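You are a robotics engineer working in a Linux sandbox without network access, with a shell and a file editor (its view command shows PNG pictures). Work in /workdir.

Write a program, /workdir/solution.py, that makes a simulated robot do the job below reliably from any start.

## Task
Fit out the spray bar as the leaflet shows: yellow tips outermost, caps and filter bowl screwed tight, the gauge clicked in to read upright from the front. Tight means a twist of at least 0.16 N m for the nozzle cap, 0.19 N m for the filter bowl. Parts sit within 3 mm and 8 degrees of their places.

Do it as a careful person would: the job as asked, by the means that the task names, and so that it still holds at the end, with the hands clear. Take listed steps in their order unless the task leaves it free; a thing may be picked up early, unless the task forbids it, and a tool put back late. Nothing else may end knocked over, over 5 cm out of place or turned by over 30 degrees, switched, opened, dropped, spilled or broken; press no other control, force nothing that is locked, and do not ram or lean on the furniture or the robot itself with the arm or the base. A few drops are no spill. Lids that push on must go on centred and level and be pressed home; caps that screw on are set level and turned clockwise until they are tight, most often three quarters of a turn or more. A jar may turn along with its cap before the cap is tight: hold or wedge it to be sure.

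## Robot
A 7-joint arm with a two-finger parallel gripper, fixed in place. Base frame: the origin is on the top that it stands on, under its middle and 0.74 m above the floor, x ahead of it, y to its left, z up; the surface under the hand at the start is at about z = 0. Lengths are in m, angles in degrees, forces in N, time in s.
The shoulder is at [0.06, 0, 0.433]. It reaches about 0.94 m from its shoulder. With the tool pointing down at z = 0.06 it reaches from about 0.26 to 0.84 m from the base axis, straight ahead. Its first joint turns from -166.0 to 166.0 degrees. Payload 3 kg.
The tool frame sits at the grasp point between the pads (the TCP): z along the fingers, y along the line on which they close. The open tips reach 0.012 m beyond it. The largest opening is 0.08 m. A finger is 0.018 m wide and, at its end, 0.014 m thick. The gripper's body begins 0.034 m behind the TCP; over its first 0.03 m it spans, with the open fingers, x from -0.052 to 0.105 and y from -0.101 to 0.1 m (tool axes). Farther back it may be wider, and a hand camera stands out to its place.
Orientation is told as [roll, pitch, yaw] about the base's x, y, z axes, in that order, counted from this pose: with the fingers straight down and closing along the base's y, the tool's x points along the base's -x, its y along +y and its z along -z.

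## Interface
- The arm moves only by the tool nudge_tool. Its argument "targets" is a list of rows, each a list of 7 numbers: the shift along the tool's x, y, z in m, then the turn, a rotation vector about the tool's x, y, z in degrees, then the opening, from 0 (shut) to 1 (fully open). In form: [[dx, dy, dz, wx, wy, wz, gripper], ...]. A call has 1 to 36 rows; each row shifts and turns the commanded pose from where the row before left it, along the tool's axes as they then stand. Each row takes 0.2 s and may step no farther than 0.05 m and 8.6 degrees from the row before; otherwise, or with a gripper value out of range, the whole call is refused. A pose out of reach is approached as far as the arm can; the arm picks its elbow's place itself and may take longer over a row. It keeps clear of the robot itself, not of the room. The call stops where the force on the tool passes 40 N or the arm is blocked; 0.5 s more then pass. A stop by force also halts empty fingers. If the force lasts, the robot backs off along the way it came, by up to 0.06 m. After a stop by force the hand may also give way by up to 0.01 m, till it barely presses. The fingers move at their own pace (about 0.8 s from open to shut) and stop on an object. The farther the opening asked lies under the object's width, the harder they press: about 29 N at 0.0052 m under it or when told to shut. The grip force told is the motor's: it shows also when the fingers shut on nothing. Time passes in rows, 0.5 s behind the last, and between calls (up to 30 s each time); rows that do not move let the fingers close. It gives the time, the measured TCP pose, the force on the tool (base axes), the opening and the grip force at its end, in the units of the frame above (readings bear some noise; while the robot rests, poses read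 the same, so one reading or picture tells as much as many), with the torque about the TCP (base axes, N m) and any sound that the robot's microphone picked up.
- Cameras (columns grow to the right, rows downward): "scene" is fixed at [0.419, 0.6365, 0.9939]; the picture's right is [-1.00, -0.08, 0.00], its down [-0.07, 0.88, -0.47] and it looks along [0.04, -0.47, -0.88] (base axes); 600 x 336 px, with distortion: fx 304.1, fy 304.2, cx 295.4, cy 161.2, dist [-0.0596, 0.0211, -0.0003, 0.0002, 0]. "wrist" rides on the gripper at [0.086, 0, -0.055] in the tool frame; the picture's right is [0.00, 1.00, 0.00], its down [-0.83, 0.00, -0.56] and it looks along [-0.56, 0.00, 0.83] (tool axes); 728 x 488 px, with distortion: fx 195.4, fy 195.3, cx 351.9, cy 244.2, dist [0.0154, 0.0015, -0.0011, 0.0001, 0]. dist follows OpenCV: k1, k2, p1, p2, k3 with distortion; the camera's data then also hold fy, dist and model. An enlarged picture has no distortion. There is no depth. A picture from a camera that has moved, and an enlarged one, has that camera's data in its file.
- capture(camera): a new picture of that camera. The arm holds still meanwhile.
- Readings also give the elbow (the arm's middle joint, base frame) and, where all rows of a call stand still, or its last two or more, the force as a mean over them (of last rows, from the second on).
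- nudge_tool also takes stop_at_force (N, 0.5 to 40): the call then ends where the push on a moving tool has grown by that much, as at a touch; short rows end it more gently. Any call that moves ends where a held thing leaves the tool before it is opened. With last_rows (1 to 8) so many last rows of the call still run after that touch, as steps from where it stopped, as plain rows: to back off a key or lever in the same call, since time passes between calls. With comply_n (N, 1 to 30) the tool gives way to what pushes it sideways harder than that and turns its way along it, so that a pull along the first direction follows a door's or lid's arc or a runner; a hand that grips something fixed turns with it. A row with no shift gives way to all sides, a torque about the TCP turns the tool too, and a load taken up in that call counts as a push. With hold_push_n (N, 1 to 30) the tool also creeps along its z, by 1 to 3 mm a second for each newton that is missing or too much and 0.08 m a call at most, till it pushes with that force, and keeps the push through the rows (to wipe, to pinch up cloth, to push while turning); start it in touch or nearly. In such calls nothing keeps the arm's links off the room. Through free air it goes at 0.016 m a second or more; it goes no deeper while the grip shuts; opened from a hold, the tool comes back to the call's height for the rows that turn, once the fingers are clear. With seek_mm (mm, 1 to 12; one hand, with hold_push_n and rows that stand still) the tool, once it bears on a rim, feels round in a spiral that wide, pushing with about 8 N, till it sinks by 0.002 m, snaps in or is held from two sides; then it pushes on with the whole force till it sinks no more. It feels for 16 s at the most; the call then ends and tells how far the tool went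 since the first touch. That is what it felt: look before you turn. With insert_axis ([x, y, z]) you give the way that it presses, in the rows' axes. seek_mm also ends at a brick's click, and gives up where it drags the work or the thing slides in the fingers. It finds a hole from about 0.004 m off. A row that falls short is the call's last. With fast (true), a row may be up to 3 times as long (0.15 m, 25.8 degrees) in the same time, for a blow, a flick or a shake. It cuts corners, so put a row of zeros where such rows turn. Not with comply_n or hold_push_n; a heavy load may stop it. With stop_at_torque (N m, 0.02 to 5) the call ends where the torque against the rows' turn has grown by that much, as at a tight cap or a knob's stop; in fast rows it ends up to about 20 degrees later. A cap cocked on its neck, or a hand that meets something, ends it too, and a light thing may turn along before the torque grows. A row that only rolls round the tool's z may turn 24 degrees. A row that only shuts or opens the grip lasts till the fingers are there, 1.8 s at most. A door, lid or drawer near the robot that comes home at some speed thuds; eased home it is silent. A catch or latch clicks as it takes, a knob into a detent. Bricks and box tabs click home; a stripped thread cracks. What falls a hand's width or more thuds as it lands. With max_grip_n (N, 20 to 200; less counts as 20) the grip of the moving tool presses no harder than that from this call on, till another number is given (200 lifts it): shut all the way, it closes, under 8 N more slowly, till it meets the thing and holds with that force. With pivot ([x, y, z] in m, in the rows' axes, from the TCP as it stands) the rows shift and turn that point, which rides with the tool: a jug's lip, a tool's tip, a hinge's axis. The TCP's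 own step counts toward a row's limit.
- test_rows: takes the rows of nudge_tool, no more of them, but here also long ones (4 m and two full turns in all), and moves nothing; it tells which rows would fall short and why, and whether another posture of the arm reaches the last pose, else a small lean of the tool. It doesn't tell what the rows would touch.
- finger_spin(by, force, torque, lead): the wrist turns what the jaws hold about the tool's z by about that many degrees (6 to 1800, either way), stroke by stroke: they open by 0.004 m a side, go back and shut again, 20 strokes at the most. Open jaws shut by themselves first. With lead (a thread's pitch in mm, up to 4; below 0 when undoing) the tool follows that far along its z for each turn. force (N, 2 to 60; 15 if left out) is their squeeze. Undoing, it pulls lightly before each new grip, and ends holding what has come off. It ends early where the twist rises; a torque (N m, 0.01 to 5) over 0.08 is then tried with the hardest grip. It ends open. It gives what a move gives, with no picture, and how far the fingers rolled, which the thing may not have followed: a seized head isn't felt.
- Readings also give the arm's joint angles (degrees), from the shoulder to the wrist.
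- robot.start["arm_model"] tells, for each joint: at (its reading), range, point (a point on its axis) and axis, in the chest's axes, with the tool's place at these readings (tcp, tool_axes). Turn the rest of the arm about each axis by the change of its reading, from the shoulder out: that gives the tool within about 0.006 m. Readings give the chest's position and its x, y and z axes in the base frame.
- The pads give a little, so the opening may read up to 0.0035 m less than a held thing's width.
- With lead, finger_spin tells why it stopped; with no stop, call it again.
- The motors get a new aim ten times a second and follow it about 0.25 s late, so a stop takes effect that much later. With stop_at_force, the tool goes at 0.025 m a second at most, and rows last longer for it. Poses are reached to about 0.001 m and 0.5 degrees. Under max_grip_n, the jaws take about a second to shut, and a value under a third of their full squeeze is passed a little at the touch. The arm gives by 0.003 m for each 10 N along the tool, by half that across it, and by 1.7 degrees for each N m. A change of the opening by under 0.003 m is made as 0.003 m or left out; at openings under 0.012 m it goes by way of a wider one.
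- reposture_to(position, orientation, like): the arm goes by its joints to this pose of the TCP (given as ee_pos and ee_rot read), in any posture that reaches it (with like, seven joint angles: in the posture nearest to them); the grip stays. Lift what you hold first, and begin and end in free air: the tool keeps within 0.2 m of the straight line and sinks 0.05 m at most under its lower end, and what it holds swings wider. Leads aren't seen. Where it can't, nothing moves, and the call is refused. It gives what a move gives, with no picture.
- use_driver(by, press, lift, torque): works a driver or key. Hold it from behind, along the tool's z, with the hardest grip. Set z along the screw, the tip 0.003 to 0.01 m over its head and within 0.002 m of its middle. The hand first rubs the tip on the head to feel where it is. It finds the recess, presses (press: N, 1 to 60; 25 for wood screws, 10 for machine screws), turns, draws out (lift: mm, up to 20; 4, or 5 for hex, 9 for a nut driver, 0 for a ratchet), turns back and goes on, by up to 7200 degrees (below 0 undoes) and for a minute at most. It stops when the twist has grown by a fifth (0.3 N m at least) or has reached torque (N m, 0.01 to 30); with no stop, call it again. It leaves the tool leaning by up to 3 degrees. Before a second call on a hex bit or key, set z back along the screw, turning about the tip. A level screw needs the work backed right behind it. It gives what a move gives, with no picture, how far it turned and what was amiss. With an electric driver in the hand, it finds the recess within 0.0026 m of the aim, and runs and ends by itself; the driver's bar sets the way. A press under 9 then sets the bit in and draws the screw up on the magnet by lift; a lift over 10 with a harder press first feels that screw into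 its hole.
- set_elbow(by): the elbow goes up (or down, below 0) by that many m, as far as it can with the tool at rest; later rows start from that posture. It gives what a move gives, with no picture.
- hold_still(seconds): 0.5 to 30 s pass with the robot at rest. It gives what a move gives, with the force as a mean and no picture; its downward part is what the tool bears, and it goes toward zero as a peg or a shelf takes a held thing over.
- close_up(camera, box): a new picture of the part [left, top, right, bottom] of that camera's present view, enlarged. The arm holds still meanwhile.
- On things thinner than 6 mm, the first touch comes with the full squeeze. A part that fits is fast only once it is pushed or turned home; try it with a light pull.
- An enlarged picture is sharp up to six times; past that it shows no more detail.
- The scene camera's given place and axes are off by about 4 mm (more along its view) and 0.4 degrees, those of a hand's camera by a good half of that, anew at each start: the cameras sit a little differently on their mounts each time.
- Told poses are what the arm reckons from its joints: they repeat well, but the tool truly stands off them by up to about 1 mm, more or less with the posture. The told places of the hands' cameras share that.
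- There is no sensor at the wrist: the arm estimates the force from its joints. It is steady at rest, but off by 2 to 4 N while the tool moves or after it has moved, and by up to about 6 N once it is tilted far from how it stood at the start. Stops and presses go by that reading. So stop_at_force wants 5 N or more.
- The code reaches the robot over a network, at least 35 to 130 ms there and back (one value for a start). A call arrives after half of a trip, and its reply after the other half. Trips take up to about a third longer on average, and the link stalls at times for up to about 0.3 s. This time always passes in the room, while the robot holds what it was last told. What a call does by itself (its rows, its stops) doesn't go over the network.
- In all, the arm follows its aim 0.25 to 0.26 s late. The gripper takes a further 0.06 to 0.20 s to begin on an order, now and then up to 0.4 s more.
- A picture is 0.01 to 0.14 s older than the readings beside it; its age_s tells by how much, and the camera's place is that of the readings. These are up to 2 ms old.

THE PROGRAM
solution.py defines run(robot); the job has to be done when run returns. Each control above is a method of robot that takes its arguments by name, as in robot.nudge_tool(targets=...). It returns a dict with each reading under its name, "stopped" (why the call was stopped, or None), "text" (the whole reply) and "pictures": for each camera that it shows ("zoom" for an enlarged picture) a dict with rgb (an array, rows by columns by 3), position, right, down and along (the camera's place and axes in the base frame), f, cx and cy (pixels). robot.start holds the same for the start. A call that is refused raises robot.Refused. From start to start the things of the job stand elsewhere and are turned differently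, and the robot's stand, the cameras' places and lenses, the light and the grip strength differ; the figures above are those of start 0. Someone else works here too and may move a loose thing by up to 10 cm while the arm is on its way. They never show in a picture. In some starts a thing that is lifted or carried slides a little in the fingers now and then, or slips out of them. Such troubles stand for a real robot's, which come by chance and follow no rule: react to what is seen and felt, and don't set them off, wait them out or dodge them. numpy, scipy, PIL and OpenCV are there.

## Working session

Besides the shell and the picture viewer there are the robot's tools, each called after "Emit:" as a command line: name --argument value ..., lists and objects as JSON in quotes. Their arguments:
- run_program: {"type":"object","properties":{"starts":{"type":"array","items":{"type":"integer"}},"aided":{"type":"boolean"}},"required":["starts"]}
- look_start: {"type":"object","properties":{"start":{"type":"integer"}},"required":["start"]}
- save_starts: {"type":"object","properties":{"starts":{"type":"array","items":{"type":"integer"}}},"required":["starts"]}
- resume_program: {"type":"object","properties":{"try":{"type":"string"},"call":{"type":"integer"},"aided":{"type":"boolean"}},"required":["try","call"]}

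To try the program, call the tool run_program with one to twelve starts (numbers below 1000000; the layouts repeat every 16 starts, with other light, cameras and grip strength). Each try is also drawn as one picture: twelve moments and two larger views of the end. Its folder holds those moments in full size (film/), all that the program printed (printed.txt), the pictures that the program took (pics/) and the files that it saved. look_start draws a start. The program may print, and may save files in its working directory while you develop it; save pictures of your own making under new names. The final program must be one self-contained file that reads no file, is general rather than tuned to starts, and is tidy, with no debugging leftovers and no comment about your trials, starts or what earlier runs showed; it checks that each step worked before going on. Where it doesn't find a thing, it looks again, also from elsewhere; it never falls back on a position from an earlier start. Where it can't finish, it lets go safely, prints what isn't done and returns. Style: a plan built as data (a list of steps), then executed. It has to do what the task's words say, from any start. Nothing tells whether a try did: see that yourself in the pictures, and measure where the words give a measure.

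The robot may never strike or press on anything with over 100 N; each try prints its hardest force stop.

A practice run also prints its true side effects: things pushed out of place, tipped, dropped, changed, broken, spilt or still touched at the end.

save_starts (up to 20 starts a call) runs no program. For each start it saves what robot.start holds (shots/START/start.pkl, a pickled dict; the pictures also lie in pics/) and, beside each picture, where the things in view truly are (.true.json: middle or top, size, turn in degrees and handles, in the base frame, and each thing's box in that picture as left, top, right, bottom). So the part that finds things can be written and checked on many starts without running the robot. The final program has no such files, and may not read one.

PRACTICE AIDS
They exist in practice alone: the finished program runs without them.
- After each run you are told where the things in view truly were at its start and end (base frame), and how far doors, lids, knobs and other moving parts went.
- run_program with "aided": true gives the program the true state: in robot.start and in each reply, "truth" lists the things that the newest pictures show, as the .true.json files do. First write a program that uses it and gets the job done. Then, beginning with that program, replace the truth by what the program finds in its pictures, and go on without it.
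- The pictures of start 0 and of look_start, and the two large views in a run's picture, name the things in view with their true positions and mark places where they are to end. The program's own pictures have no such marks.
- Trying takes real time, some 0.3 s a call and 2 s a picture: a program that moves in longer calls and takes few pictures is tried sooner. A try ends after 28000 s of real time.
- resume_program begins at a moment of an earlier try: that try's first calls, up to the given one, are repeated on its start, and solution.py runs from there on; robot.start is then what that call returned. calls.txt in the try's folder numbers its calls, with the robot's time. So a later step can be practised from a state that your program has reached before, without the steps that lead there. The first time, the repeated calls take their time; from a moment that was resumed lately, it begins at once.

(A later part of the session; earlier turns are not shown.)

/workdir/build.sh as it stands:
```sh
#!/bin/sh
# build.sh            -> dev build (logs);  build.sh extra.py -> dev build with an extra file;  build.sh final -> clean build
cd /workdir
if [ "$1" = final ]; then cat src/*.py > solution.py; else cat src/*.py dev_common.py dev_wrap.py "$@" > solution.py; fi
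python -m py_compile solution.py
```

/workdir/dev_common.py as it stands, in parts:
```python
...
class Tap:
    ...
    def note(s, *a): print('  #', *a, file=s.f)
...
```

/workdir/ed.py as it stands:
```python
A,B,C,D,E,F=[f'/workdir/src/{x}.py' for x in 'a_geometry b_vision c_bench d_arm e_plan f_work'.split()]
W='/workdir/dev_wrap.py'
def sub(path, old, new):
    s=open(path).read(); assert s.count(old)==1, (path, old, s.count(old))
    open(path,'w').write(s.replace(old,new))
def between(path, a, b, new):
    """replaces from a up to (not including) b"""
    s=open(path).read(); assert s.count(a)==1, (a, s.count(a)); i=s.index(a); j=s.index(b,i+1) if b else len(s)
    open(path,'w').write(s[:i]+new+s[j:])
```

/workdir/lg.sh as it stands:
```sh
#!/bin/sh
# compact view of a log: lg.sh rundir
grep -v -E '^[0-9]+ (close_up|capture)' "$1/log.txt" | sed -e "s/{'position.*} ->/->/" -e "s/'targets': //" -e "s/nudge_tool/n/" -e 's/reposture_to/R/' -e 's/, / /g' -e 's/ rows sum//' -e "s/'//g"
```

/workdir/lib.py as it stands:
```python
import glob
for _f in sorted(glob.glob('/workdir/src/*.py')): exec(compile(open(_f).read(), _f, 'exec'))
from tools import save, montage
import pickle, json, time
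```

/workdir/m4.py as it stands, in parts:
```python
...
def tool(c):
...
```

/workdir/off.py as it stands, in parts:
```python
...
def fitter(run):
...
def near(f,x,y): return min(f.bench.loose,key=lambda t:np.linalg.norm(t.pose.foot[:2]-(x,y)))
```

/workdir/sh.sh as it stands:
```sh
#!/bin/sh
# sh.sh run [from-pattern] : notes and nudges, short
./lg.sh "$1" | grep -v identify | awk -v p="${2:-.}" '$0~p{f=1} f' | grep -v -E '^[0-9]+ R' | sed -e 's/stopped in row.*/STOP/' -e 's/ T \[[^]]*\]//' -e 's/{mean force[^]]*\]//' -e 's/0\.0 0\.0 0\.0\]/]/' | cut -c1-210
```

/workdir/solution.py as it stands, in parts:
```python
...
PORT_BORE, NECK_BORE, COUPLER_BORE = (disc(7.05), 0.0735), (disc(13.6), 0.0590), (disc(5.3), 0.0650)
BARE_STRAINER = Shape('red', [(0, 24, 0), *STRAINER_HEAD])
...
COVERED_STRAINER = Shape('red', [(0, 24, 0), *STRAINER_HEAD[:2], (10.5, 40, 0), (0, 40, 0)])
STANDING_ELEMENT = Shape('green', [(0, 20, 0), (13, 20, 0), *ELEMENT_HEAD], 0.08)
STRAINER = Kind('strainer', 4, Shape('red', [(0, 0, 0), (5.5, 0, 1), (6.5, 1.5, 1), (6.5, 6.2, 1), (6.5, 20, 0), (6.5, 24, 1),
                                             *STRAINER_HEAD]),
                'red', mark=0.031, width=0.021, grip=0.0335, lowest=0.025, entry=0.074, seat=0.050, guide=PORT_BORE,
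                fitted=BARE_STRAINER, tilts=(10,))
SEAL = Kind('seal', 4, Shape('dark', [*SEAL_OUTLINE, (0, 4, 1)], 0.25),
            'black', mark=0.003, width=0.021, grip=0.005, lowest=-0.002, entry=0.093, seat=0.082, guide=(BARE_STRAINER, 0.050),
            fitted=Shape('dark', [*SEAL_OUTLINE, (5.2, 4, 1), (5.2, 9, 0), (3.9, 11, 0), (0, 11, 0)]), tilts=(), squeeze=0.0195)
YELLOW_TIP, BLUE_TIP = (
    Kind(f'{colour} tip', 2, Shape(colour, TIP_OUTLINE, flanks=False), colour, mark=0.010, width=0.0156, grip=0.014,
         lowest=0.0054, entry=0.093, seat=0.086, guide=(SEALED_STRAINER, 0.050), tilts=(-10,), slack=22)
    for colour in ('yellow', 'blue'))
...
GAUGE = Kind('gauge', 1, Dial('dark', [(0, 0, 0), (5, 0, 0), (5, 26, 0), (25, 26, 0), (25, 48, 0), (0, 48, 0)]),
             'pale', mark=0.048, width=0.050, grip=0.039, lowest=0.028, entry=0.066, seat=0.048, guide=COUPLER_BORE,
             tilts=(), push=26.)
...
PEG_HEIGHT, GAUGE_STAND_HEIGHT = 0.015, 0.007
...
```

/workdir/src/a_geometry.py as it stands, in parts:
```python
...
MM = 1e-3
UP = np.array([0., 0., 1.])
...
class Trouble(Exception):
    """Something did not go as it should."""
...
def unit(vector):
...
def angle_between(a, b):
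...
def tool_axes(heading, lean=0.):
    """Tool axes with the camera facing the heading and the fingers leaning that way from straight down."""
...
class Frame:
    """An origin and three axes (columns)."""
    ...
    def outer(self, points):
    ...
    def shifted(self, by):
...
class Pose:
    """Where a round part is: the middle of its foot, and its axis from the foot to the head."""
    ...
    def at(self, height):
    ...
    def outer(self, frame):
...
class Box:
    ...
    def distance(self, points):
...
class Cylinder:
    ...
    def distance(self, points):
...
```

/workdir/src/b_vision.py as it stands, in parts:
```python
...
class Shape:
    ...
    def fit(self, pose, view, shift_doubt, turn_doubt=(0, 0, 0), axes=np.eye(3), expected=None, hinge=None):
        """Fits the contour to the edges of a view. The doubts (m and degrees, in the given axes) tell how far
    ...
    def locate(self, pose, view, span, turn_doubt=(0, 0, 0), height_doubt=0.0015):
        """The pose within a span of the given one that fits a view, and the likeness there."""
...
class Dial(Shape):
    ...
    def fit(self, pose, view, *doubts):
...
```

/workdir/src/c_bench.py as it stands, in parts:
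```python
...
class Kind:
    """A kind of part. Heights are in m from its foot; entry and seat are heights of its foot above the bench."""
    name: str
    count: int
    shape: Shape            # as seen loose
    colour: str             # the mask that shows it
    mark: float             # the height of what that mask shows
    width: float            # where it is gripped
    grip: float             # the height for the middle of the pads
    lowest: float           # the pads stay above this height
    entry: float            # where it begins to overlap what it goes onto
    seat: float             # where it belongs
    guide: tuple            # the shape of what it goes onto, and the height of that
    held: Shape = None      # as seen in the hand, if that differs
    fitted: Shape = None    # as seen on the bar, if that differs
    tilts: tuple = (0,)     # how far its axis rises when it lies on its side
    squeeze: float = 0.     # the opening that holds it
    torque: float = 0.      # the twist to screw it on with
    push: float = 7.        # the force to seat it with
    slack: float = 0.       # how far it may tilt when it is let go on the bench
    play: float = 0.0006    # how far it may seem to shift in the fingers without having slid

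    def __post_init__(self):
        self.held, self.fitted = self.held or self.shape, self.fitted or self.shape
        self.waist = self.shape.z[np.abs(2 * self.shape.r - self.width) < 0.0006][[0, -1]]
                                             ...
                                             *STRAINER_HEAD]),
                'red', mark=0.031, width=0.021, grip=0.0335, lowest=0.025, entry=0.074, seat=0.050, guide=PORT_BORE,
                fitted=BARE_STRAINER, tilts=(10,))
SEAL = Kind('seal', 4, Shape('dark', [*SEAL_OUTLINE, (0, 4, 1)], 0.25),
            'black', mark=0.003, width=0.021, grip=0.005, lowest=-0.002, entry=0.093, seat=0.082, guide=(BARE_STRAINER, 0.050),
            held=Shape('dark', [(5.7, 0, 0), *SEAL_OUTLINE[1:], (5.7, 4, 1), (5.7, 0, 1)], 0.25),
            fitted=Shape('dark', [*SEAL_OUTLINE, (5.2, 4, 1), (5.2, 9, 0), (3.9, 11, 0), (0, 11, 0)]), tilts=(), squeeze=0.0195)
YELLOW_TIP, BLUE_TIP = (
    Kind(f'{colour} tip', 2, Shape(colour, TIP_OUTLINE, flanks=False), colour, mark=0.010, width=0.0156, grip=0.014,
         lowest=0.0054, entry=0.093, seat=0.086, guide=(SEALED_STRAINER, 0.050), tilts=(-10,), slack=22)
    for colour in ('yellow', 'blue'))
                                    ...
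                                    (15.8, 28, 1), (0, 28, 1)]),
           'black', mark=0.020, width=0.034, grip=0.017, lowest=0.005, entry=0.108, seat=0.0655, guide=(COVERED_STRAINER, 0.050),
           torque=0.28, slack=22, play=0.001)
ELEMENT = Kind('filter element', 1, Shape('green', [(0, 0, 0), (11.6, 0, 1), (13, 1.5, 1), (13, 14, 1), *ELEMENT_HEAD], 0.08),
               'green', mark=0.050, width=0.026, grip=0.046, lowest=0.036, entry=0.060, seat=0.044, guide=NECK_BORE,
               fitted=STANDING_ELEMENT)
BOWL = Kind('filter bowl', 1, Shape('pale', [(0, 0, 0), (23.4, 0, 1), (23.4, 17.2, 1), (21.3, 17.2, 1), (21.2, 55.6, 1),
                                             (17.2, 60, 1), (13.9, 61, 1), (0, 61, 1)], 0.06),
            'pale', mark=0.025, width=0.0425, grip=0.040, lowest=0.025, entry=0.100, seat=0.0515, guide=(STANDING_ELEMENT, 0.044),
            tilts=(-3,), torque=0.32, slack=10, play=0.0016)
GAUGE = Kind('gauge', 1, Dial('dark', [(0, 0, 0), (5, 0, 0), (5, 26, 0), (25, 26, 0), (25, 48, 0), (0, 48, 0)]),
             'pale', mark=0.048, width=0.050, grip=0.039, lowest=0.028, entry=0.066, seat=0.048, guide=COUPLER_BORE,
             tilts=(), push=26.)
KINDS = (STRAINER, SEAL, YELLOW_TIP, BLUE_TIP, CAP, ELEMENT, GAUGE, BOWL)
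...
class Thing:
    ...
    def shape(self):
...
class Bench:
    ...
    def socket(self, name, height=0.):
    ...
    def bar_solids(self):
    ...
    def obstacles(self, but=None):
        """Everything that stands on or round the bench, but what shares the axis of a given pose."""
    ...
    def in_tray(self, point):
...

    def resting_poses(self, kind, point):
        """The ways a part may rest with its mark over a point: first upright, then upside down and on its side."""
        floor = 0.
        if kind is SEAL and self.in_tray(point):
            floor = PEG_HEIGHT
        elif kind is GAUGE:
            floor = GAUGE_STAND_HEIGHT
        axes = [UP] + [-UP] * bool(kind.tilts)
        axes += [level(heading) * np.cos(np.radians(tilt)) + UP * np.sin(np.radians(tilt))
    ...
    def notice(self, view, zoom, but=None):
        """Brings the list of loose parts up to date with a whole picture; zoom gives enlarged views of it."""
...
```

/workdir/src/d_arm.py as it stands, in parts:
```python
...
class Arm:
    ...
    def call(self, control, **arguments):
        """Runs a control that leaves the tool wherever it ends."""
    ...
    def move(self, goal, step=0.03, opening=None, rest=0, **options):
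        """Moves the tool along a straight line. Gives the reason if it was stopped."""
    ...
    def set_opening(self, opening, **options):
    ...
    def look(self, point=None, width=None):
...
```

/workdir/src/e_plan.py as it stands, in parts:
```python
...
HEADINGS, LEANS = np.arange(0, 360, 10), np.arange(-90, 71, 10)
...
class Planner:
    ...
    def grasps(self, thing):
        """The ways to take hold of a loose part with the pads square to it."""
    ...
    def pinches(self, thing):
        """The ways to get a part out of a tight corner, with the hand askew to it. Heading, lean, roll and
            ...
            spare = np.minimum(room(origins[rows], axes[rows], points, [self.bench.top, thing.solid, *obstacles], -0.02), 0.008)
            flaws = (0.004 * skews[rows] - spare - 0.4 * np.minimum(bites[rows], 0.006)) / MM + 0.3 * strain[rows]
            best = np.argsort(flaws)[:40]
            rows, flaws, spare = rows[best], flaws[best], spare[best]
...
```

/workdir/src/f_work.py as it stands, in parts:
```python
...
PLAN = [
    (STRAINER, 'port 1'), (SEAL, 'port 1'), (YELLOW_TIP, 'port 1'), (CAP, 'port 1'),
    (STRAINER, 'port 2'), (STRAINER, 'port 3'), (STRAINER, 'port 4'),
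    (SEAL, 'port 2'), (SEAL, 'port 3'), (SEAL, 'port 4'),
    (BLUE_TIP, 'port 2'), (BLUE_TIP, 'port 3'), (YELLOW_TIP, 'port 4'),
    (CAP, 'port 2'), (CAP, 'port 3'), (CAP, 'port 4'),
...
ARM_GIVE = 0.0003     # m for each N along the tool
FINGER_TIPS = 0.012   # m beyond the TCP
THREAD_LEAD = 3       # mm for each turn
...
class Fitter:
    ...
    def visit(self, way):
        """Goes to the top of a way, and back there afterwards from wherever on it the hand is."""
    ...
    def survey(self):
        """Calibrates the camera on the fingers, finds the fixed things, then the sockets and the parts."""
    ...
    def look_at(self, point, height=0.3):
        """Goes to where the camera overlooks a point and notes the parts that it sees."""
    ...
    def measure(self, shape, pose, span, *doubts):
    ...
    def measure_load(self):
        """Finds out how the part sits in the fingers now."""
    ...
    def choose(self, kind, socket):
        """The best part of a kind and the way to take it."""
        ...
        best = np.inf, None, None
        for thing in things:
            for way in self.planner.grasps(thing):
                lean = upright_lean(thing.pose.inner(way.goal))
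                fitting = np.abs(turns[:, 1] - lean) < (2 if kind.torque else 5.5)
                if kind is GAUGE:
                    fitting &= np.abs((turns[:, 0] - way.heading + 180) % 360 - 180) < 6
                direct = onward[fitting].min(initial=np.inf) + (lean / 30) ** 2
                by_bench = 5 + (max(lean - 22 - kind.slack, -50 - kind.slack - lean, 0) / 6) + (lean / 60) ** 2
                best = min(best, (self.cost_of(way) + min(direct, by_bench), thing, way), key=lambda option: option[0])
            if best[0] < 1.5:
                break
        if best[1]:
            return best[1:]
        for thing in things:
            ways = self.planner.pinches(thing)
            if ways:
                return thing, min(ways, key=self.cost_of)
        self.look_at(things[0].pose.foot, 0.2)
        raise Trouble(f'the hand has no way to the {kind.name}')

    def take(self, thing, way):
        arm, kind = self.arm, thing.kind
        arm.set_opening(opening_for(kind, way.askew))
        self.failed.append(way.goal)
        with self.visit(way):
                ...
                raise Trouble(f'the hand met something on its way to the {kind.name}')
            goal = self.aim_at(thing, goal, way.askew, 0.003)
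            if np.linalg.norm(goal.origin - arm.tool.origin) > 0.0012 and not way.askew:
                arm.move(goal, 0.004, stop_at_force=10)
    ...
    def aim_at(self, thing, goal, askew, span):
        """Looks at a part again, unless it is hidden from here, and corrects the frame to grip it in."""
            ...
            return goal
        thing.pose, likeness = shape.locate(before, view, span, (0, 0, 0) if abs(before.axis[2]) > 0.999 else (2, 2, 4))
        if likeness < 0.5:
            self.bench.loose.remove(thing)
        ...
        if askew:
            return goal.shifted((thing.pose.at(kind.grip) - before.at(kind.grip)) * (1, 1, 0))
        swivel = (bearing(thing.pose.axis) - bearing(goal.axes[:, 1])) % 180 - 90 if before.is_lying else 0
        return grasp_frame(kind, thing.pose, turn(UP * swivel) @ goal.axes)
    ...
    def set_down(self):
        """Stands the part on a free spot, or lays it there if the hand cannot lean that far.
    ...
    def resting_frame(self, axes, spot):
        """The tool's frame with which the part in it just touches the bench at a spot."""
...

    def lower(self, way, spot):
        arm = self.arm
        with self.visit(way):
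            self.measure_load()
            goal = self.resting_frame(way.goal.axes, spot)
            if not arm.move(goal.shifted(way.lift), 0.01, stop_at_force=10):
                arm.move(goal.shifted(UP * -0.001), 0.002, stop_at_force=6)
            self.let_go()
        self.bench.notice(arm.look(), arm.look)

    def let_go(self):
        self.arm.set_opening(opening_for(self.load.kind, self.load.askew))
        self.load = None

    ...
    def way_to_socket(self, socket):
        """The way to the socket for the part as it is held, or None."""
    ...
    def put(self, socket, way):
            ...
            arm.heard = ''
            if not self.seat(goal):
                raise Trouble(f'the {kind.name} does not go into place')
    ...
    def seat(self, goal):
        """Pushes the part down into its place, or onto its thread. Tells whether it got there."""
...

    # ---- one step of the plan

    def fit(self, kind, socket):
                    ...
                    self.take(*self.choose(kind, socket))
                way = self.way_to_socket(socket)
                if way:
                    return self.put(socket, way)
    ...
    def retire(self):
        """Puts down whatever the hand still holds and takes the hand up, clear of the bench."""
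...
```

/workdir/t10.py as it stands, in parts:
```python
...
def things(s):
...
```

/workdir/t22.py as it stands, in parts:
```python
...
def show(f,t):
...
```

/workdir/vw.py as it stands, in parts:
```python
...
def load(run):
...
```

```bash
cd /workdir && cat > e2.py <<'EOF'
from ed import *
# kinds: 'home' and 'stride'
sub(C,'''    """A kind of part. Heights are in m from its foot; entry and seat are heights of its foot above the bench."""''',
      '''    """A kind of part. Heights are in m from its foot; entry, catch and seat are heights of its foot above the bench."""''')
sub(C,'''    seat: float             # where it belongs
''','''    catch: float            # below this it has found its way in
    seat: float             # where it belongs
''')
sub(C,'''    push: float = 7.        # the force to seat it with
''','''    push: float = 7.        # the force to seat it with
    stride: float = 0.      # the opening with which the fingertips press it home
''')
sub(C,"entry=0.074, seat=0.050, guide=PORT_BORE,\n                fitted=BARE_STRAINER,","entry=0.074, catch=0.060, seat=0.050,\n                guide=PORT_BORE, fitted=BARE_STRAINER,")
sub(C,"entry=0.093, seat=0.082, guide=(BARE_STRAINER, 0.050),\n","entry=0.093, catch=0.089, seat=0.082,\n            guide=(BARE_STRAINER, 0.050), tilts=(), squeeze=0.0195, stride=0.013,\n")
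sub(C,"(0, 11, 0)]), tilts=(), squeeze=0.0195)","(0, 11, 0)]))")
sub(C,"entry=0.093, seat=0.086,","entry=0.093, catch=0.090, seat=0.086,")
sub(C,"entry=0.108, seat=0.0655, guide=(COVERED_STRAINER, 0.050),\n           torque","entry=0.108, catch=0.078, seat=0.0655,\n           guide=(COVERED_STRAINER, 0.050), torque")
sub(C,"entry=0.060, seat=0.044, guide=NECK_BORE,\n               fitted","entry=0.060, catch=0.052, seat=0.044,\n               guide=NECK_BORE, fitted")
sub(C,"entry=0.100, seat=0.0515, guide=(STANDING_ELEMENT, 0.044),\n            tilts","entry=0.100, catch=0.064, seat=0.0515,\n            guide=(STANDING_ELEMENT, 0.044), tilts")
sub(C,"entry=0.066, seat=0.048, guide=COUPLER_BORE,\n             tilts=(), push=26.)","entry=0.066, catch=0.056, seat=0.048,\n             guide=COUPLER_BORE, tilts=(), push=26., stride=0.034)")
between(F,"            if not self.seat(goal):","    # ---- one step of the plan",'''            arm.move(goal.shifted(UP * (kind.catch - kind.seat)), 0.003, stop_at_force=kind.push)
            if self.push_down(goal, kind.push) > kind.catch - kind.seat:
                raise Trouble(f'the {kind.name} does not go into place')
            if kind.torque:
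                self.screw(goal)
            self.let_go()
        self.check_seat(kind, socket, seat)

    def push_down(self, goal, force):
        """Goes down to a frame, or until something has borne the force twice at one height. Gives the height left."""
        arm = self.arm
        deepest = goal.shifted(-UP * (0.001 + ARM_GIVE * force))
        for _ in range(4):
            before = arm.tool.origin[2]
            if not arm.move(deepest, 0.0012, stop_at_force=force) or before - arm.tool.origin[2] < 0.0005:
                break
        return arm.tool.origin[2] - goal.origin[2]

    def screw(self, goal):
        """Turns a part until the twist is reached twice over, the second time without its turning on.
        One that binds too early is undone."""
        arm, kind = self.arm, self.load.kind
        for _ in range(6):
            stopped = arm.call('finger_spin', by=1440, force=15, torque=kind.torque, lead=THREAD_LEAD)
            height = arm.tool.origin[2] - goal.origin[2]
            if 'twist' in str(stopped) and arm.reply['fingers rolled'] < 10:
                if height < 0.0045:
                    return
                break
            if height < -0.008:
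                break
        arm.call('finger_spin', by=-1800, force=25, torque=2 * kind.torque, lead=-THREAD_LEAD)
        arm.set_opening(kind.squeeze)
        raise Trouble(f'the {kind.name} does not come tight')

    def check_seat(self, kind, socket, seat):
        """Looks at a part that was put on, and presses it home if in doubt. One that isn't in its place counts as loose."""
        pose, likeness = self.measure(kind.fitted, seat, 0.003, (3, 3, 0))
        off = pose.foot - seat.foot
        placed = likeness > (0.45 if kind.torque else 0.8) and angle_between(pose.axis, UP) < 8 \\
            and np.hypot(*off[:2]) < 0.005 and abs(off[2]) < 0.0045
        if not kind.torque and (not placed or (kind is GAUGE and 'snap' not in self.arm.heard)):
            placed = abs(self.press_home(kind, seat)) < 0.0025
        if not placed:
            self.bench.loose += [Thing(kind, pose, socket)] * (likeness > 0.45)
            raise Trouble(f'the {kind.name} is not in its place')
        self.bench.fitted.append(Thing(kind, self.bench.socket(socket, kind.seat), socket))

    def press_home(self, kind, seat):
        """Presses a part down with the fingertips. Gives how far above its place they find it."""
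        goals = [Frame(seat.at(kind.shape.height + FINGER_TIPS), tool_axes(heading)) for heading in HEADINGS]
        ways = self.planner.ways(goals, 0.016, 0.03, kind.stride, self.bench.obstacles(seat))
        if not ways:
            raise Trouble(f'the hand has no way to press the {kind.name} home')
        with self.visit(ways[0]):
            self.arm.set_opening(kind.stride)
            return self.push_down(ways[0].goal.shifted(UP * -0.002), kind.push + 5) - 0.002

''')
# aim_at askew, take falls short
sub(F,'''        thing.pose, likeness = shape.locate(before, view, span, (0, 0, 0) if abs(before.axis[2]) > 0.999 else (2, 2, 4))
''','''        thing.pose, likeness = shape.locate(before, view, span, (0, 0, 0) if abs(before.axis[2]) > 0.999 else (2, 2, 4))
''')
sub(F,'''            return goal.shifted((thing.pose.at(kind.grip) - before.at(kind.grip)) * (1, 1, 0))
''','''            sight, shift = unit(before.foot - view.camera.origin), thing.pose.at(kind.grip) - before.at(kind.grip)
            shift = (shift - sight * (shift @ sight)) * (1, 1, 0)
            thing.pose = Pose(before.foot + shift, before.axis)
            return goal.shifted(shift)
''')
sub(F,'''            goal = self.aim_at(thing, goal, way.askew, 0.003)
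''','''            if np.linalg.norm(goal.origin - arm.tool.origin) > 0.004:
                raise Trouble(f'the arm fell short of the {kind.name}')
            goal = self.aim_at(thing, goal, way.askew, 0.003)
''')
# floors
sub(C,'''        floor = 0.
        if kind is SEAL and self.in_tray(point):
            floor = PEG_HEIGHT
        elif kind is GAUGE:
            floor = GAUGE_STAND_HEIGHT
''','''        floor = self.floor(kind, point)
''')
sub(C,'''    def resting_poses(self, kind, point):''','''    def floor(self, kind, point):
        """The height of what a part rests on at a point."""
        if self.in_tray(point):
            return PEG_HEIGHT if kind is SEAL else 0.003
        if kind is GAUGE and (not self.stands or self.stands[0].distance(point * (1, 1, 0)) < 0.001):
            return GAUGE_STAND_HEIGHT
        return 0.004 if self.bar_solids()[0].distance(point * (1, 1, 0)) < 0.001 else 0.

    def resting_poses(self, kind, point):''')
EOF
python e2.py && ./build.sh && sed -n '/    def put/,/def push_down/p' src/f_work.py; grep -n "seat'" dev_wrap.py | head
```

```text
    def put(self, socket, way):
        arm, kind = self.arm, self.load.kind
        self.load.tries += 1
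        self.failed.append(way.goal)
        with self.visit(way):
            self.measure_load()
            seat = self.find_seat(kind, socket)
            goal = self.seating_frame(way.heading, seat)
            if angle_between(goal.axes[:, 2], way.goal.axes[:, 2]) > (3 if kind.torque else 6):
                raise Trouble(f'the {kind.name} has turned in the fingers')
            arm.reach(goal.shifted(way.lift), 0.008)
            self.check_grip()
            arm.heard = ''
            arm.move(goal.shifted(UP * (kind.catch - kind.seat)), 0.003, stop_at_force=kind.push)
            if self.push_down(goal, kind.push) > kind.catch - kind.seat:
                raise Trouble(f'the {kind.name} does not go into place')
            if kind.torque:
                self.screw(goal)
            self.let_go()
        self.check_seat(kind, socket, seat)

    def push_down(self, goal, force):
57:for _n in ('choose', 'way_to_socket', 'seat', 'sight_sockets'): _wrap(Fitter, _n)
```

```bash
cd /workdir && cat > e3.py <<'EOF'
from ed import *
sub(F,'''        deepest = goal.shifted(-UP * (0.001 + ARM_GIVE * force))
        for _ in range(4):
            before = arm.tool.origin[2]
''','''        for _ in range(4):
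            before = arm.tool.origin[2]
            deepest = Frame(np.r_[arm.aim.origin[:2], goal.origin[2] - 0.001 - ARM_GIVE * force], goal.axes)
''')
sub(W,"'way_to_socket', 'seat', 'sight_sockets'","'way_to_socket', 'push_down', 'sight_sockets'")
between(F,"    def lower(self, way, spot):","    def let_go(self):",'''    def lower(self, way, spot):
        arm, bench, kind = self.arm, self.bench, self.load.kind
        with self.visit(way):
            self.measure_load()
            goal = self.resting_frame(way.goal.axes, spot)
            if not arm.move(goal.shifted(way.lift), 0.01, stop_at_force=10):
                arm.move(goal.shifted(UP * -0.001), 0.002, stop_at_force=6)
            pose = self.load.held.outer(arm.tool)
            self.let_go()
        bench.loose.append(Thing(kind, max(bench.resting_poses(kind, pose.at(kind.mark)), key=lambda rest: rest.axis @ pose.axis)))
        bench.notice(arm.look(), arm.look)

''')
between(F,'''        for thing in things:
            ways = self.planner.pinches(thing)''',"    def take(self, thing, way):",'''        for thing in things:
            ways = self.planner.pinches(thing)
            if ways:
                return thing, min(ways, key=self.cost_of)
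        for thing in things:
            for blocker in self.blockers(thing):
                ways = self.planner.grasps(blocker) or self.planner.pinches(blocker)
                if ways:
                    return blocker, min(ways, key=self.cost_of)
        self.look_at(things[0].pose.foot, 0.2)
        raise Trouble(f'the hand has no way to the {kind.name}')

    def blockers(self, thing):
        """The loose parts nearby without which the hand would have a way to a part."""
        loose = self.bench.loose
        gaps = {other: np.linalg.norm(other.pose.foot - thing.pose.foot) for other in loose if other is not thing}
        for other in sorted((other for other in gaps if gaps[other] < 0.14), key=gaps.get):
            loose.remove(other)
            freed = self.planner.grasps(thing) or self.planner.pinches(thing)
            loose.append(other)
            if freed:
                yield other

''')
sub(F,'''                way = self.way_to_socket(socket)
                if way:''','''                way = self.load.kind is kind and self.way_to_socket(socket)
                if way:''')
EOF
python e3.py; cat > x_gauge.py <<'EOF'
PLAN[:] = [(YELLOW_TIP, 'none')]
def _run(robot):
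    f = Fitter(robot); f.survey(); b = f.bench
    g = [t for t in b.loose if t.kind is GAUGE][0]
    tip = min((t for t in b.loose if t.kind is YELLOW_TIP), key=lambda t: t.pose.foot[0])
    b.loose = [t for t in b.loose if t.kind is not YELLOW_TIP or t is tip]
    f.take(*f.choose(YELLOW_TIP, 'port 4')); robot.note('took', f.load.kind.name)
    f.set_down(); f.arm.call('hold_still', seconds=5.); f.look_at(f.arm.tool.origin, .2)
    b.loose = [t for t in b.loose if t.kind is not YELLOW_TIP or t.pose.foot[0] < .2]
    f.take(*f.choose(YELLOW_TIP, 'port 4')); robot.note('took', f.load.kind.name)
    f.set_down()
    f.fit(GAUGE, 'coupler')
    f.retire()
EOF
./build.sh x_gauge.py
```

```text
(no output)
```

Emit:
run_program --starts '[2]' --aided true

```text
start 2: the program crashed; ended at 199 s after 156 calls; force stops 0; side effects: none; picture: runs/033_start2/film.png
truly, at the start (base frame, m): nozzle strainer middle [0.431, 0.41, 0.022], turned 102.0 degrees; yellow spray tip middle [0.155, 0.063, 0.011], turned -98.0 degrees; nozzle strainer middle [0.391, 0.467, 0.022], turned -6.0 degrees; blue spray tip middle [0.144, -0.17, 0.011], turned -87.0 degrees; nozzle strainer middle [0.202, 0.737, 0.022], turned 171.0 degrees; blue spray tip middle [0.387, 0.111, 0.011], turned -71.0 degrees; nozzle strainer middle [0.222, 0.278, 0.022], turned 155.0 degrees; yellow spray tip middle [0.26, -0.07, 0.011], turned -80.0 degrees; filter element middle [0.396, 0.303, 0.028], turned -81.0 degrees; nozzle cap middle [0.461, -0.003, 0.014], turned -86.0 degrees; nozzle cap middle [0.209, -0.103, 0.014], turned -92.0 degrees; nozzle cap middle [0.337, 0.02, 0.014], turned -60.0 degrees; nozzle cap middle [0.345, -0.087, 0.014], turned -72.0 degrees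; filter bowl middle [0.193, 0.517, 0.023], turned -121.0 degrees; pressure gauge middle [0.19, 0.125, 0.031], turned -90.0 degrees
truly, at the end (base frame, m): yellow spray tip middle [0.211, 0.053, 0.009], turned -127.0 degrees; nozzle strainer middle [0.391, 0.467, 0.022], turned -6.0 degrees; blue spray tip middle [0.144, -0.17, 0.011], turned -87.0 degrees; nozzle strainer middle [0.202, 0.737, 0.022], turned 171.0 degrees; nozzle strainer middle [0.222, 0.278, 0.022], turned 155.0 degrees; yellow spray tip middle [0.26, -0.07, 0.011], turned -80.0 degrees; nozzle cap middle [0.461, -0.003, 0.014], turned -86.0 degrees; nozzle cap middle [0.209, -0.103, 0.014], turned -92.0 degrees; nozzle cap middle [0.337, 0.02, 0.014], turned -60.0 degrees; nozzle cap middle [0.345, -0.087, 0.014], turned -72.0 degrees; filter bowl middle [0.193, 0.517, 0.023], turned -121.0 degrees; pressure gauge middle [0.14, 0.38, 0.024], turned -25.0 degrees; leaflet middle [0.557, 0.364, 0.133], turned -91.0 degrees
Traceback (most recent call last):
  File "solution.py", line 1928, in run
    try: _run(_T['tap'])
         ~~~~^^^^^^^^^^^
  File "solution.py", line 1939, in _run
    f.take(*f.choose(YELLOW_TIP, 'port 4')); robot.note('took', f.load.kind.name)
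    ~~~~~~^^^^^^^^^^^^^^^^^^^^^^^^^^^^^^^^^
  File "solution.py", line 1881, in g
    try: r = f(self, *a, **k)
             ~^^^^^^^^^^^^^^^
  File "solution.py", line 1599, in take
    self.measure_load()
    ~~~~~~~~~~~~~~~~~^^
  File "solution.py", line 1881, in g
    try: r = f(self, *a, **k)
             ~^^^^^^^^^^^^^^^
  File "solution.py", line 1520, in measure_load
    return self.check_grip()
           ~~~~~~~~~~~~~~~^^
  File "solution.py", line 1512, in check_grip
    raise Trouble(f'the {self.load.kind.name} slipped out of the fingers')
<run_path>.Trouble: the yellow tip slipped out of the fingers
```

```bash
cd /workdir && ./sh.sh runs/033_start2 'choose' | cut -c1-260
```

```text
  # choose (yellow tip port 4) -> (gaugeP[190.5 125.6 6.8] Way(at [192.6 126.3 49.7] h20 l-40 hov[33.0 12.0 65.0] c0.25 q[22.0 18.0 11.0 159.0 8.0 42.0 6.0])) 53.0s
  # > take (gaugeP[190.5 125.6 6.8] Way(at [192.6 126.3 49.7] h20 l-40 hov[33.0 12.0 65.0] c0.25 q[22.0 18.0 11.0 159.0 8.0 42.0 6.0]))
107 n {1 [0.0 0.0 0.0 ] g 61.0} -> 110.2 [0.4085 -0.0902 0.3] [0.0 14.8 -14.3] F [0.8 -0.1 0.2] gap 0.061 0.1   } 
  # notice 4 1 2 2 4 1 1 1
  # locate SdarkP[190.5 125.6 6.8]->(P[190.4 124.9 7.0] 0.762) TRUE gauge d[-0.4 0.1 -0.0] tilt 0 yaw -90.0
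115 n {1 [0.4 -0.6 0.0 ] g 61.0} -> 116.5 [0.2251 0.1383 0.1152] [0.0 39.9 20.1] F [0.6 0.0 -1.0] gap 0.061 0.0    
116 n {6 [-0.0 -0.0 53.8 ] g 61.0 stop_at_force: 10} -> 119.3 [0.1921 0.1256 0.0735] [0.0 39.9 20.1] F [-0.6 -0.6 -0.1] gap 0.061 0.1    
117 n {6 [-15.4 0.0 18.4 ] g 61.0 stop_at_force: 10} -> 121.0 [0.1923 0.1252 0.0498] [0.0 39.9 20.1] F [0.5 -0.8 -1.7] gap 0.061 0.0    
  # locate SdarkP[190.4 124.9 7.0]->(P[190.3 125.1 7.1] 1) TRUE gauge d[-0.3 -0.1 -0.1] tilt 0 yaw -90.0
120 n {1 [0.0 0.0 0.0 ] g 0.0} -> 123.7 [0.1924 0.1254 0.0499] [0.0 39.8 20.1] F [0.4 -0.7 -1.7] gap 0.0491 36.6   } 
121 n {5 [15.3 0.0 -18.2 ] g 0.0 stop_at_force: 18} -> 125.3 [0.1917 0.1252 0.0733] [0.0 39.9 20.0] F [-1.3 -0.7 -2.4] gap 0.0491 36.8    
122 n {1 [0.0 0.0 0.0 ] g 0.0} -> 126.0 [0.1917 0.1252 0.0732] [0.0 39.8 20.1] F [-1.3 -0.8 -2.3] gap 0.0491 36.9   } 
123 n {3 [-0.0 -0.0 -53.8 ] g 0.0} -> 127.2 [0.2238 0.1369 0.1147] [0.0 39.9 20.1] F [-0.5 0.3 -1.9] gap 0.0491 36.5    
124 n {1 [-0.8 0.2 -1.0 -0.1 0.1 0.1] g 0.0} -> 128.0 [0.2254 0.138 0.1144] [0.0 39.9 20.1] F [-0.3 0.7 -1.5] gap 0.0491 36.5    
  # measure_load like 1.00 d[-0.3 -0.1 -0.0] P[-25.9 0.0 34.3]ax[0.64 0.0 -0.768] lean -39.8 tilt 0.0 TRUE gauge d[-0.5 -0.3 0.5] tilt 0 yaw -90.0 needle 219.8
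  # took gauge
  # > set_down ()
  # > lower (Way(at [140.4 382.0 42.9] h80 l-40 hov[0.0 0.0 72.0] c0.01 q[79.0 32.0 -1.0 126.0 -1.0 61.0 -1.0]) [0.14 0.38 0.0])
  # measure_load like 0.62 d[-0.9 -0.2 -0.2] P[-25.9 0.0 34.3]ax[0.64 0.0 -0.768] lean -39.8 tilt 0.0 TRUE gauge d[-0.1 -0.5 -0.2] tilt 1 yaw -25.0 needle -75.9
131 n {7 [-42.2 0.0 50.7 ] g 0.0 stop_at_force: 10} -> 137.0 [0.1405 0.382 0.0494] [0.0 39.8 79.7] F [-0.8 -0.7 -0.6] gap 0.0488 35.1    
132 n {4 [-4.5 0.0 5.4 ] g 0.0 stop_at_force: 6} -> 138.4 [0.1405 0.3817 0.0433] [0.0 39.9 79.7] F [-1.4 -1.8 1.4] gap 0.0488 36.1    
133 n {1 [0.0 0.0 0.0 ] g 61.0} -> 139.5 [0.1405 0.3816 0.0421] [0.0 39.9 80.0] F [-0.7 -1.0 -0.7] gap 0.0608 0.1   } 
134 n {1 [3.6 0.0 -4.3 ] g 61.0} -> 140.3 [0.1406 0.3821 0.0483] [0.0 39.8 80.0] F [0.4 -1.2 -0.9] gap 0.0608 0.0    
135 n {4 [42.3 0.0 -50.6 ] g 61.0} -> 141.7 [0.1405 0.3816 0.1144] [0.0 39.8 80.0] F [-0.3 0.5 -0.5] gap 0.0608 0.0    
  # notice 4 1 2 2 4 1 1 1
138 hold_still {seconds: 5.0} -> 148.6 [0.1405 0.3817 0.1141] [0.0 39.9 80.0] F [-0.4 0.6 -0.5] gap 0.0608 0.0   } 
  # > look_at ([0.14 0.382 0.114] 0.2)
140 n {1 [0.0 0.0 0.0 ] g 80.0} -> 151.2 [0.1409 0.3819 0.1997] [0.0 14.9 78.1] F [-0.7 -0.1 -0.4] gap 0.0798 0.0   } 
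  # notice 4 1 2 2 4 1 1 1
  # choose (yellow tip port 4) -> (yellow tipP[155.0 63.1 0.0] Way(ASKEW at [159.4 65.9 25.3] h348 l-53 hov[95.0 -14.0 72.0] c-4.41 q[-5.0 28.0 9.0 152.0 8.0 53.0 10.0])) 27.7s
  # > take (yellow tipP[155.0 63.1 0.0] Way(ASKEW at [159.4 65.9 25.3] h348 l-53 hov[95.0 -14.0 72.0] c-4.41 q[-5.0 28.0 9.0 152.0 8.0 53.0 10.0]))
143 n {1 [0.0 0.0 0.0 ] g 38.0} -> 181.4 [0.1408 0.3819 0.1996] [0.0 14.9 78.1] F [-0.7 -0.2 -0.4] gap 0.0381 0.0   } 
  # notice 4 1 1 2 4 1 1 1
  # locate SyellowP[155.0 63.1 0.0]->(P[154.4 62.8 -0.2] 1) TRUE tip d[0.6 0.2 0.2] tilt 0 yaw -98.0
149 n {1 [0.2 -0.4 0.3 ] g 38.0} -> 187.8 [0.2543 0.0517 0.0975] [-6.8 52.6 -16.9] F [-0.9 0.3 -0.3] gap 0.0381 0.0    
150 n {13 [0.0 -0.0 120.3 ] g 38.0 stop_at_force: 10} -> 193.2 [0.1584 0.0656 0.0249] [-6.8 52.6 -16.9] F [0.2 -1.5 0.6] gap 0.0381 0.0    
151 n {1 [0.0 0.0 0.0 ] g 38.0 stop_at_force: 10} -> 194.0 [0.1584 0.0655 0.025] [-6.8 52.6 -16.9] F [0.2 -1.6 0.5] gap 0.0381 0.2   } 
  # locate SyellowP[154.6 62.8 0.0]->(P[154.7 62.8 0.8] 1) TRUE tip d[0.3 0.2 -0.8] tilt 0 yaw -98.0
154 n {1 [0.0 0.0 0.0 ] g 0.0} -> 196.3 [0.1585 0.0654 0.0252] [-6.3 53.1 -16.5] F [0.6 -0.9 2.0] gap 0.0142 37.5   } 
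155 n {7 [-0.0 -0.0 -120.3 ] g 0.0} -> 197.9 [0.2351 0.0538 0.0831] [-6.3 52.9 -16.5] F [-1.1 -1.7 -1.6] gap 0.0 28.8 STOP
156 n {2 [-0.2 0.4 -24.0 0.0 0.1 0.3] g 0.0} -> 199.0 [0.2545 0.0515 0.0975] [-6.3 53.0 -16.5] F [-0.2 -0.7 -0.5] gap 0.0 28.7    
  # !! TROUBLE in measure_load the yellow tip slipped out of the fingers
```

```bash
cd /workdir && cat > e4.py <<'EOF'
from ed import *
sub(E,'''            flaws = (0.004 * skews[rows] - spare - 0.4 * np.minimum(bites[rows], 0.006)) / MM + 0.3 * strain[rows]
''','''            aside = np.abs(((pose.at(kind.waist.mean()) - origins[rows]) * axes[rows, :, 1]).sum(1))
            flaws = (0.004 * skews[rows] + 0.2 * aside - np.minimum(2 * spare, 0.005 + 0.2 * spare)
                     - 0.8 * np.minimum(bites[rows], 0.007)) / MM + 0.3 * strain[rows]
''')
EOF
python e4.py; cat > t31.py <<'EOF'
from off import *
from t22 import show
f=fitter('runs/030_start2'); t=near(f,.155,.063); t.pose.foot[2]=0
f.bench.loose=[x for x in f.bench.loose if x is t or x.kind not in (STRAINER,SEAL,BLUE_TIP,YELLOW_TIP)]
f.bench.fitted=[Thing(k,f.bench.socket(s,k.seat),s) for k,s in PLAN[:12]]
f.bench.loose.remove(near(f,.19,.125)); print('no gauge'); show(f,t)
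f=fitter('runs/030_start7'); t=near(f,.171,.033); t.pose.foot[2]=0
f.bench.loose=[x for x in f.bench.loose if x is t or x.kind not in (STRAINER,SEAL,BLUE_TIP,YELLOW_TIP)]
f.bench.fitted=[Thing(k,f.bench.socket(s,k.seat),s) for k,s in PLAN[:12]]
print('layout 7'); show(f,t)
f=fitter('runs/023_start1'); t=Thing(STRAINER,Pose(np.array([.747,-.488,0]),UP)); f.bench.loose.append(t); print('layout 1'); show(f,t)
EOF
python t31.py
```

```text
no gauge
grasps 0 0.1
pinches 98 25.8
     [(3.1, 'top', 0, [-9.0, 34.0, 12.0]), (3.2, 'box[357.0, 21.0, 46.0]', 0, [-32.0, 104.0, -98.0]), (3.3, 'cyl[60.0, 0.0, 100.0]', 0, [98.0, -15.0, -47.0]), (3.4, 'cyl[191.0, 125.0, 0.0]', 0, [-6.0, 69.0, -34.0]), (3.5, 'stand', 0, [21.0, -101.0, -34.0])]
   h347 l-50 hov[87.0, -12.0, 72.0] c-8.27 q[-4.0, 27.0, 9.0, 155.0, 9.0, 48.0, 13.0] roll -6.0 spare [3.3] bite [7.0] [-6.4, -0.9, 8.8]
   h346 l-50 hov[86.0, -13.0, 72.0] c-8.16 q[-5.0, 27.0, 10.0, 155.0, 9.0, 48.0, 13.0] roll -6.0 spare [2.8] bite [7.1] [-5.9, -0.7, 8.7]
   h347 l-50 hov[87.0, -12.0, 72.0] c-8.10 q[-4.0, 27.0, 9.0, 155.0, 9.0, 48.0, 13.0] roll -6.0 spare [3.3] bite [6.8] [-6.7, -1.2, 9.0]
layout 7
grasps 0 0.1
pinches 195 26.8
     [(3.4, 'top', 0, [9.0, 34.0, 12.0]), (4.2, 'cyl[191.0, 126.0, 7.0]', 0, [-6.0, -93.0, -34.0]), (4.3, 'stand', 0, [-21.0, 101.0, -41.0]), (4.8, 'cyl[60.0, 0.0, 100.0]', 1, [-52.0, 16.0, -49.0]), (7.4, 'cyl[172.0, 32.0, 0.0]', 1, [-3.0, -19.0, 12.0])]
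   h163 l33 hov[43.0, -19.0, 72.0] c-7.70 q[-63.0, 28.0, 36.0, 170.0, -40.0, 27.0, -147.0] roll -4.0 spare [4.6] bite [7.0] [2.7, -0.3, 10.2]
   h163 l33 hov[44.0, -19.0, 72.0] c-7.70 q[-63.0, 29.0, 37.0, 169.0, -40.0, 28.0, -146.0] roll -4.0 spare [4.1] bite [7.1] [2.6, 0.0, 10.1]
   h164 l33 hov[44.0, -19.0, 72.0] c-7.67 q[-64.0, 29.0, 37.0, 169.0, -40.0, 28.0, -148.0] roll -5.0 spare [4.6] bite [7.2] [3.8, 0.2, 10.0]
layout 1
grasps 0 0.2
pinches 72 21.1
     [(2.2, 'cyl[747.0, -488.0, 0.0]', 0, [-1.0, 19.0, 0.0]), (2.7, 'leaflet', 0, [-52.0, 16.0, -79.0]), (4.6, 'top', 0, [-9.0, -34.0, 12.0]), (18.1, 'box[102.0, 53.0, 5.0]', 0, [-27.0, -103.0, -55.0]), (20.8, 'box[80.0, 40.0, 18.0]', 1, [-27.0, -103.0, -55.0])]
   h179 l-14 hov[-20.0, 45.0, 72.0] c1.12 q[-15.0, 68.0, -23.0, 76.0, -10.0, 13.0, -194.0] roll 32.0 spare [2.5] bite [3.2] [-2.0, 0.1, 6.8]
   h182 l-12 hov[-19.0, 41.0, 72.0] c1.71 q[-27.0, 65.0, -9.0, 73.0, -34.0, 18.0, -184.0] roll 30.0 spare [2.5] bite [3.4] [-1.3, -0.2, 6.8]
   h179 l-15 hov[-21.0, 40.0, 72.0] c1.86 q[-19.0, 67.0, -19.0, 75.0, -9.0, 14.0, -197.0] roll 29.0 spare [2.1] bite [4.3] [-4.2, 0.1, 6.3]
```

```bash
cd /workdir && ./build.sh
```

```text
(no output)
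```

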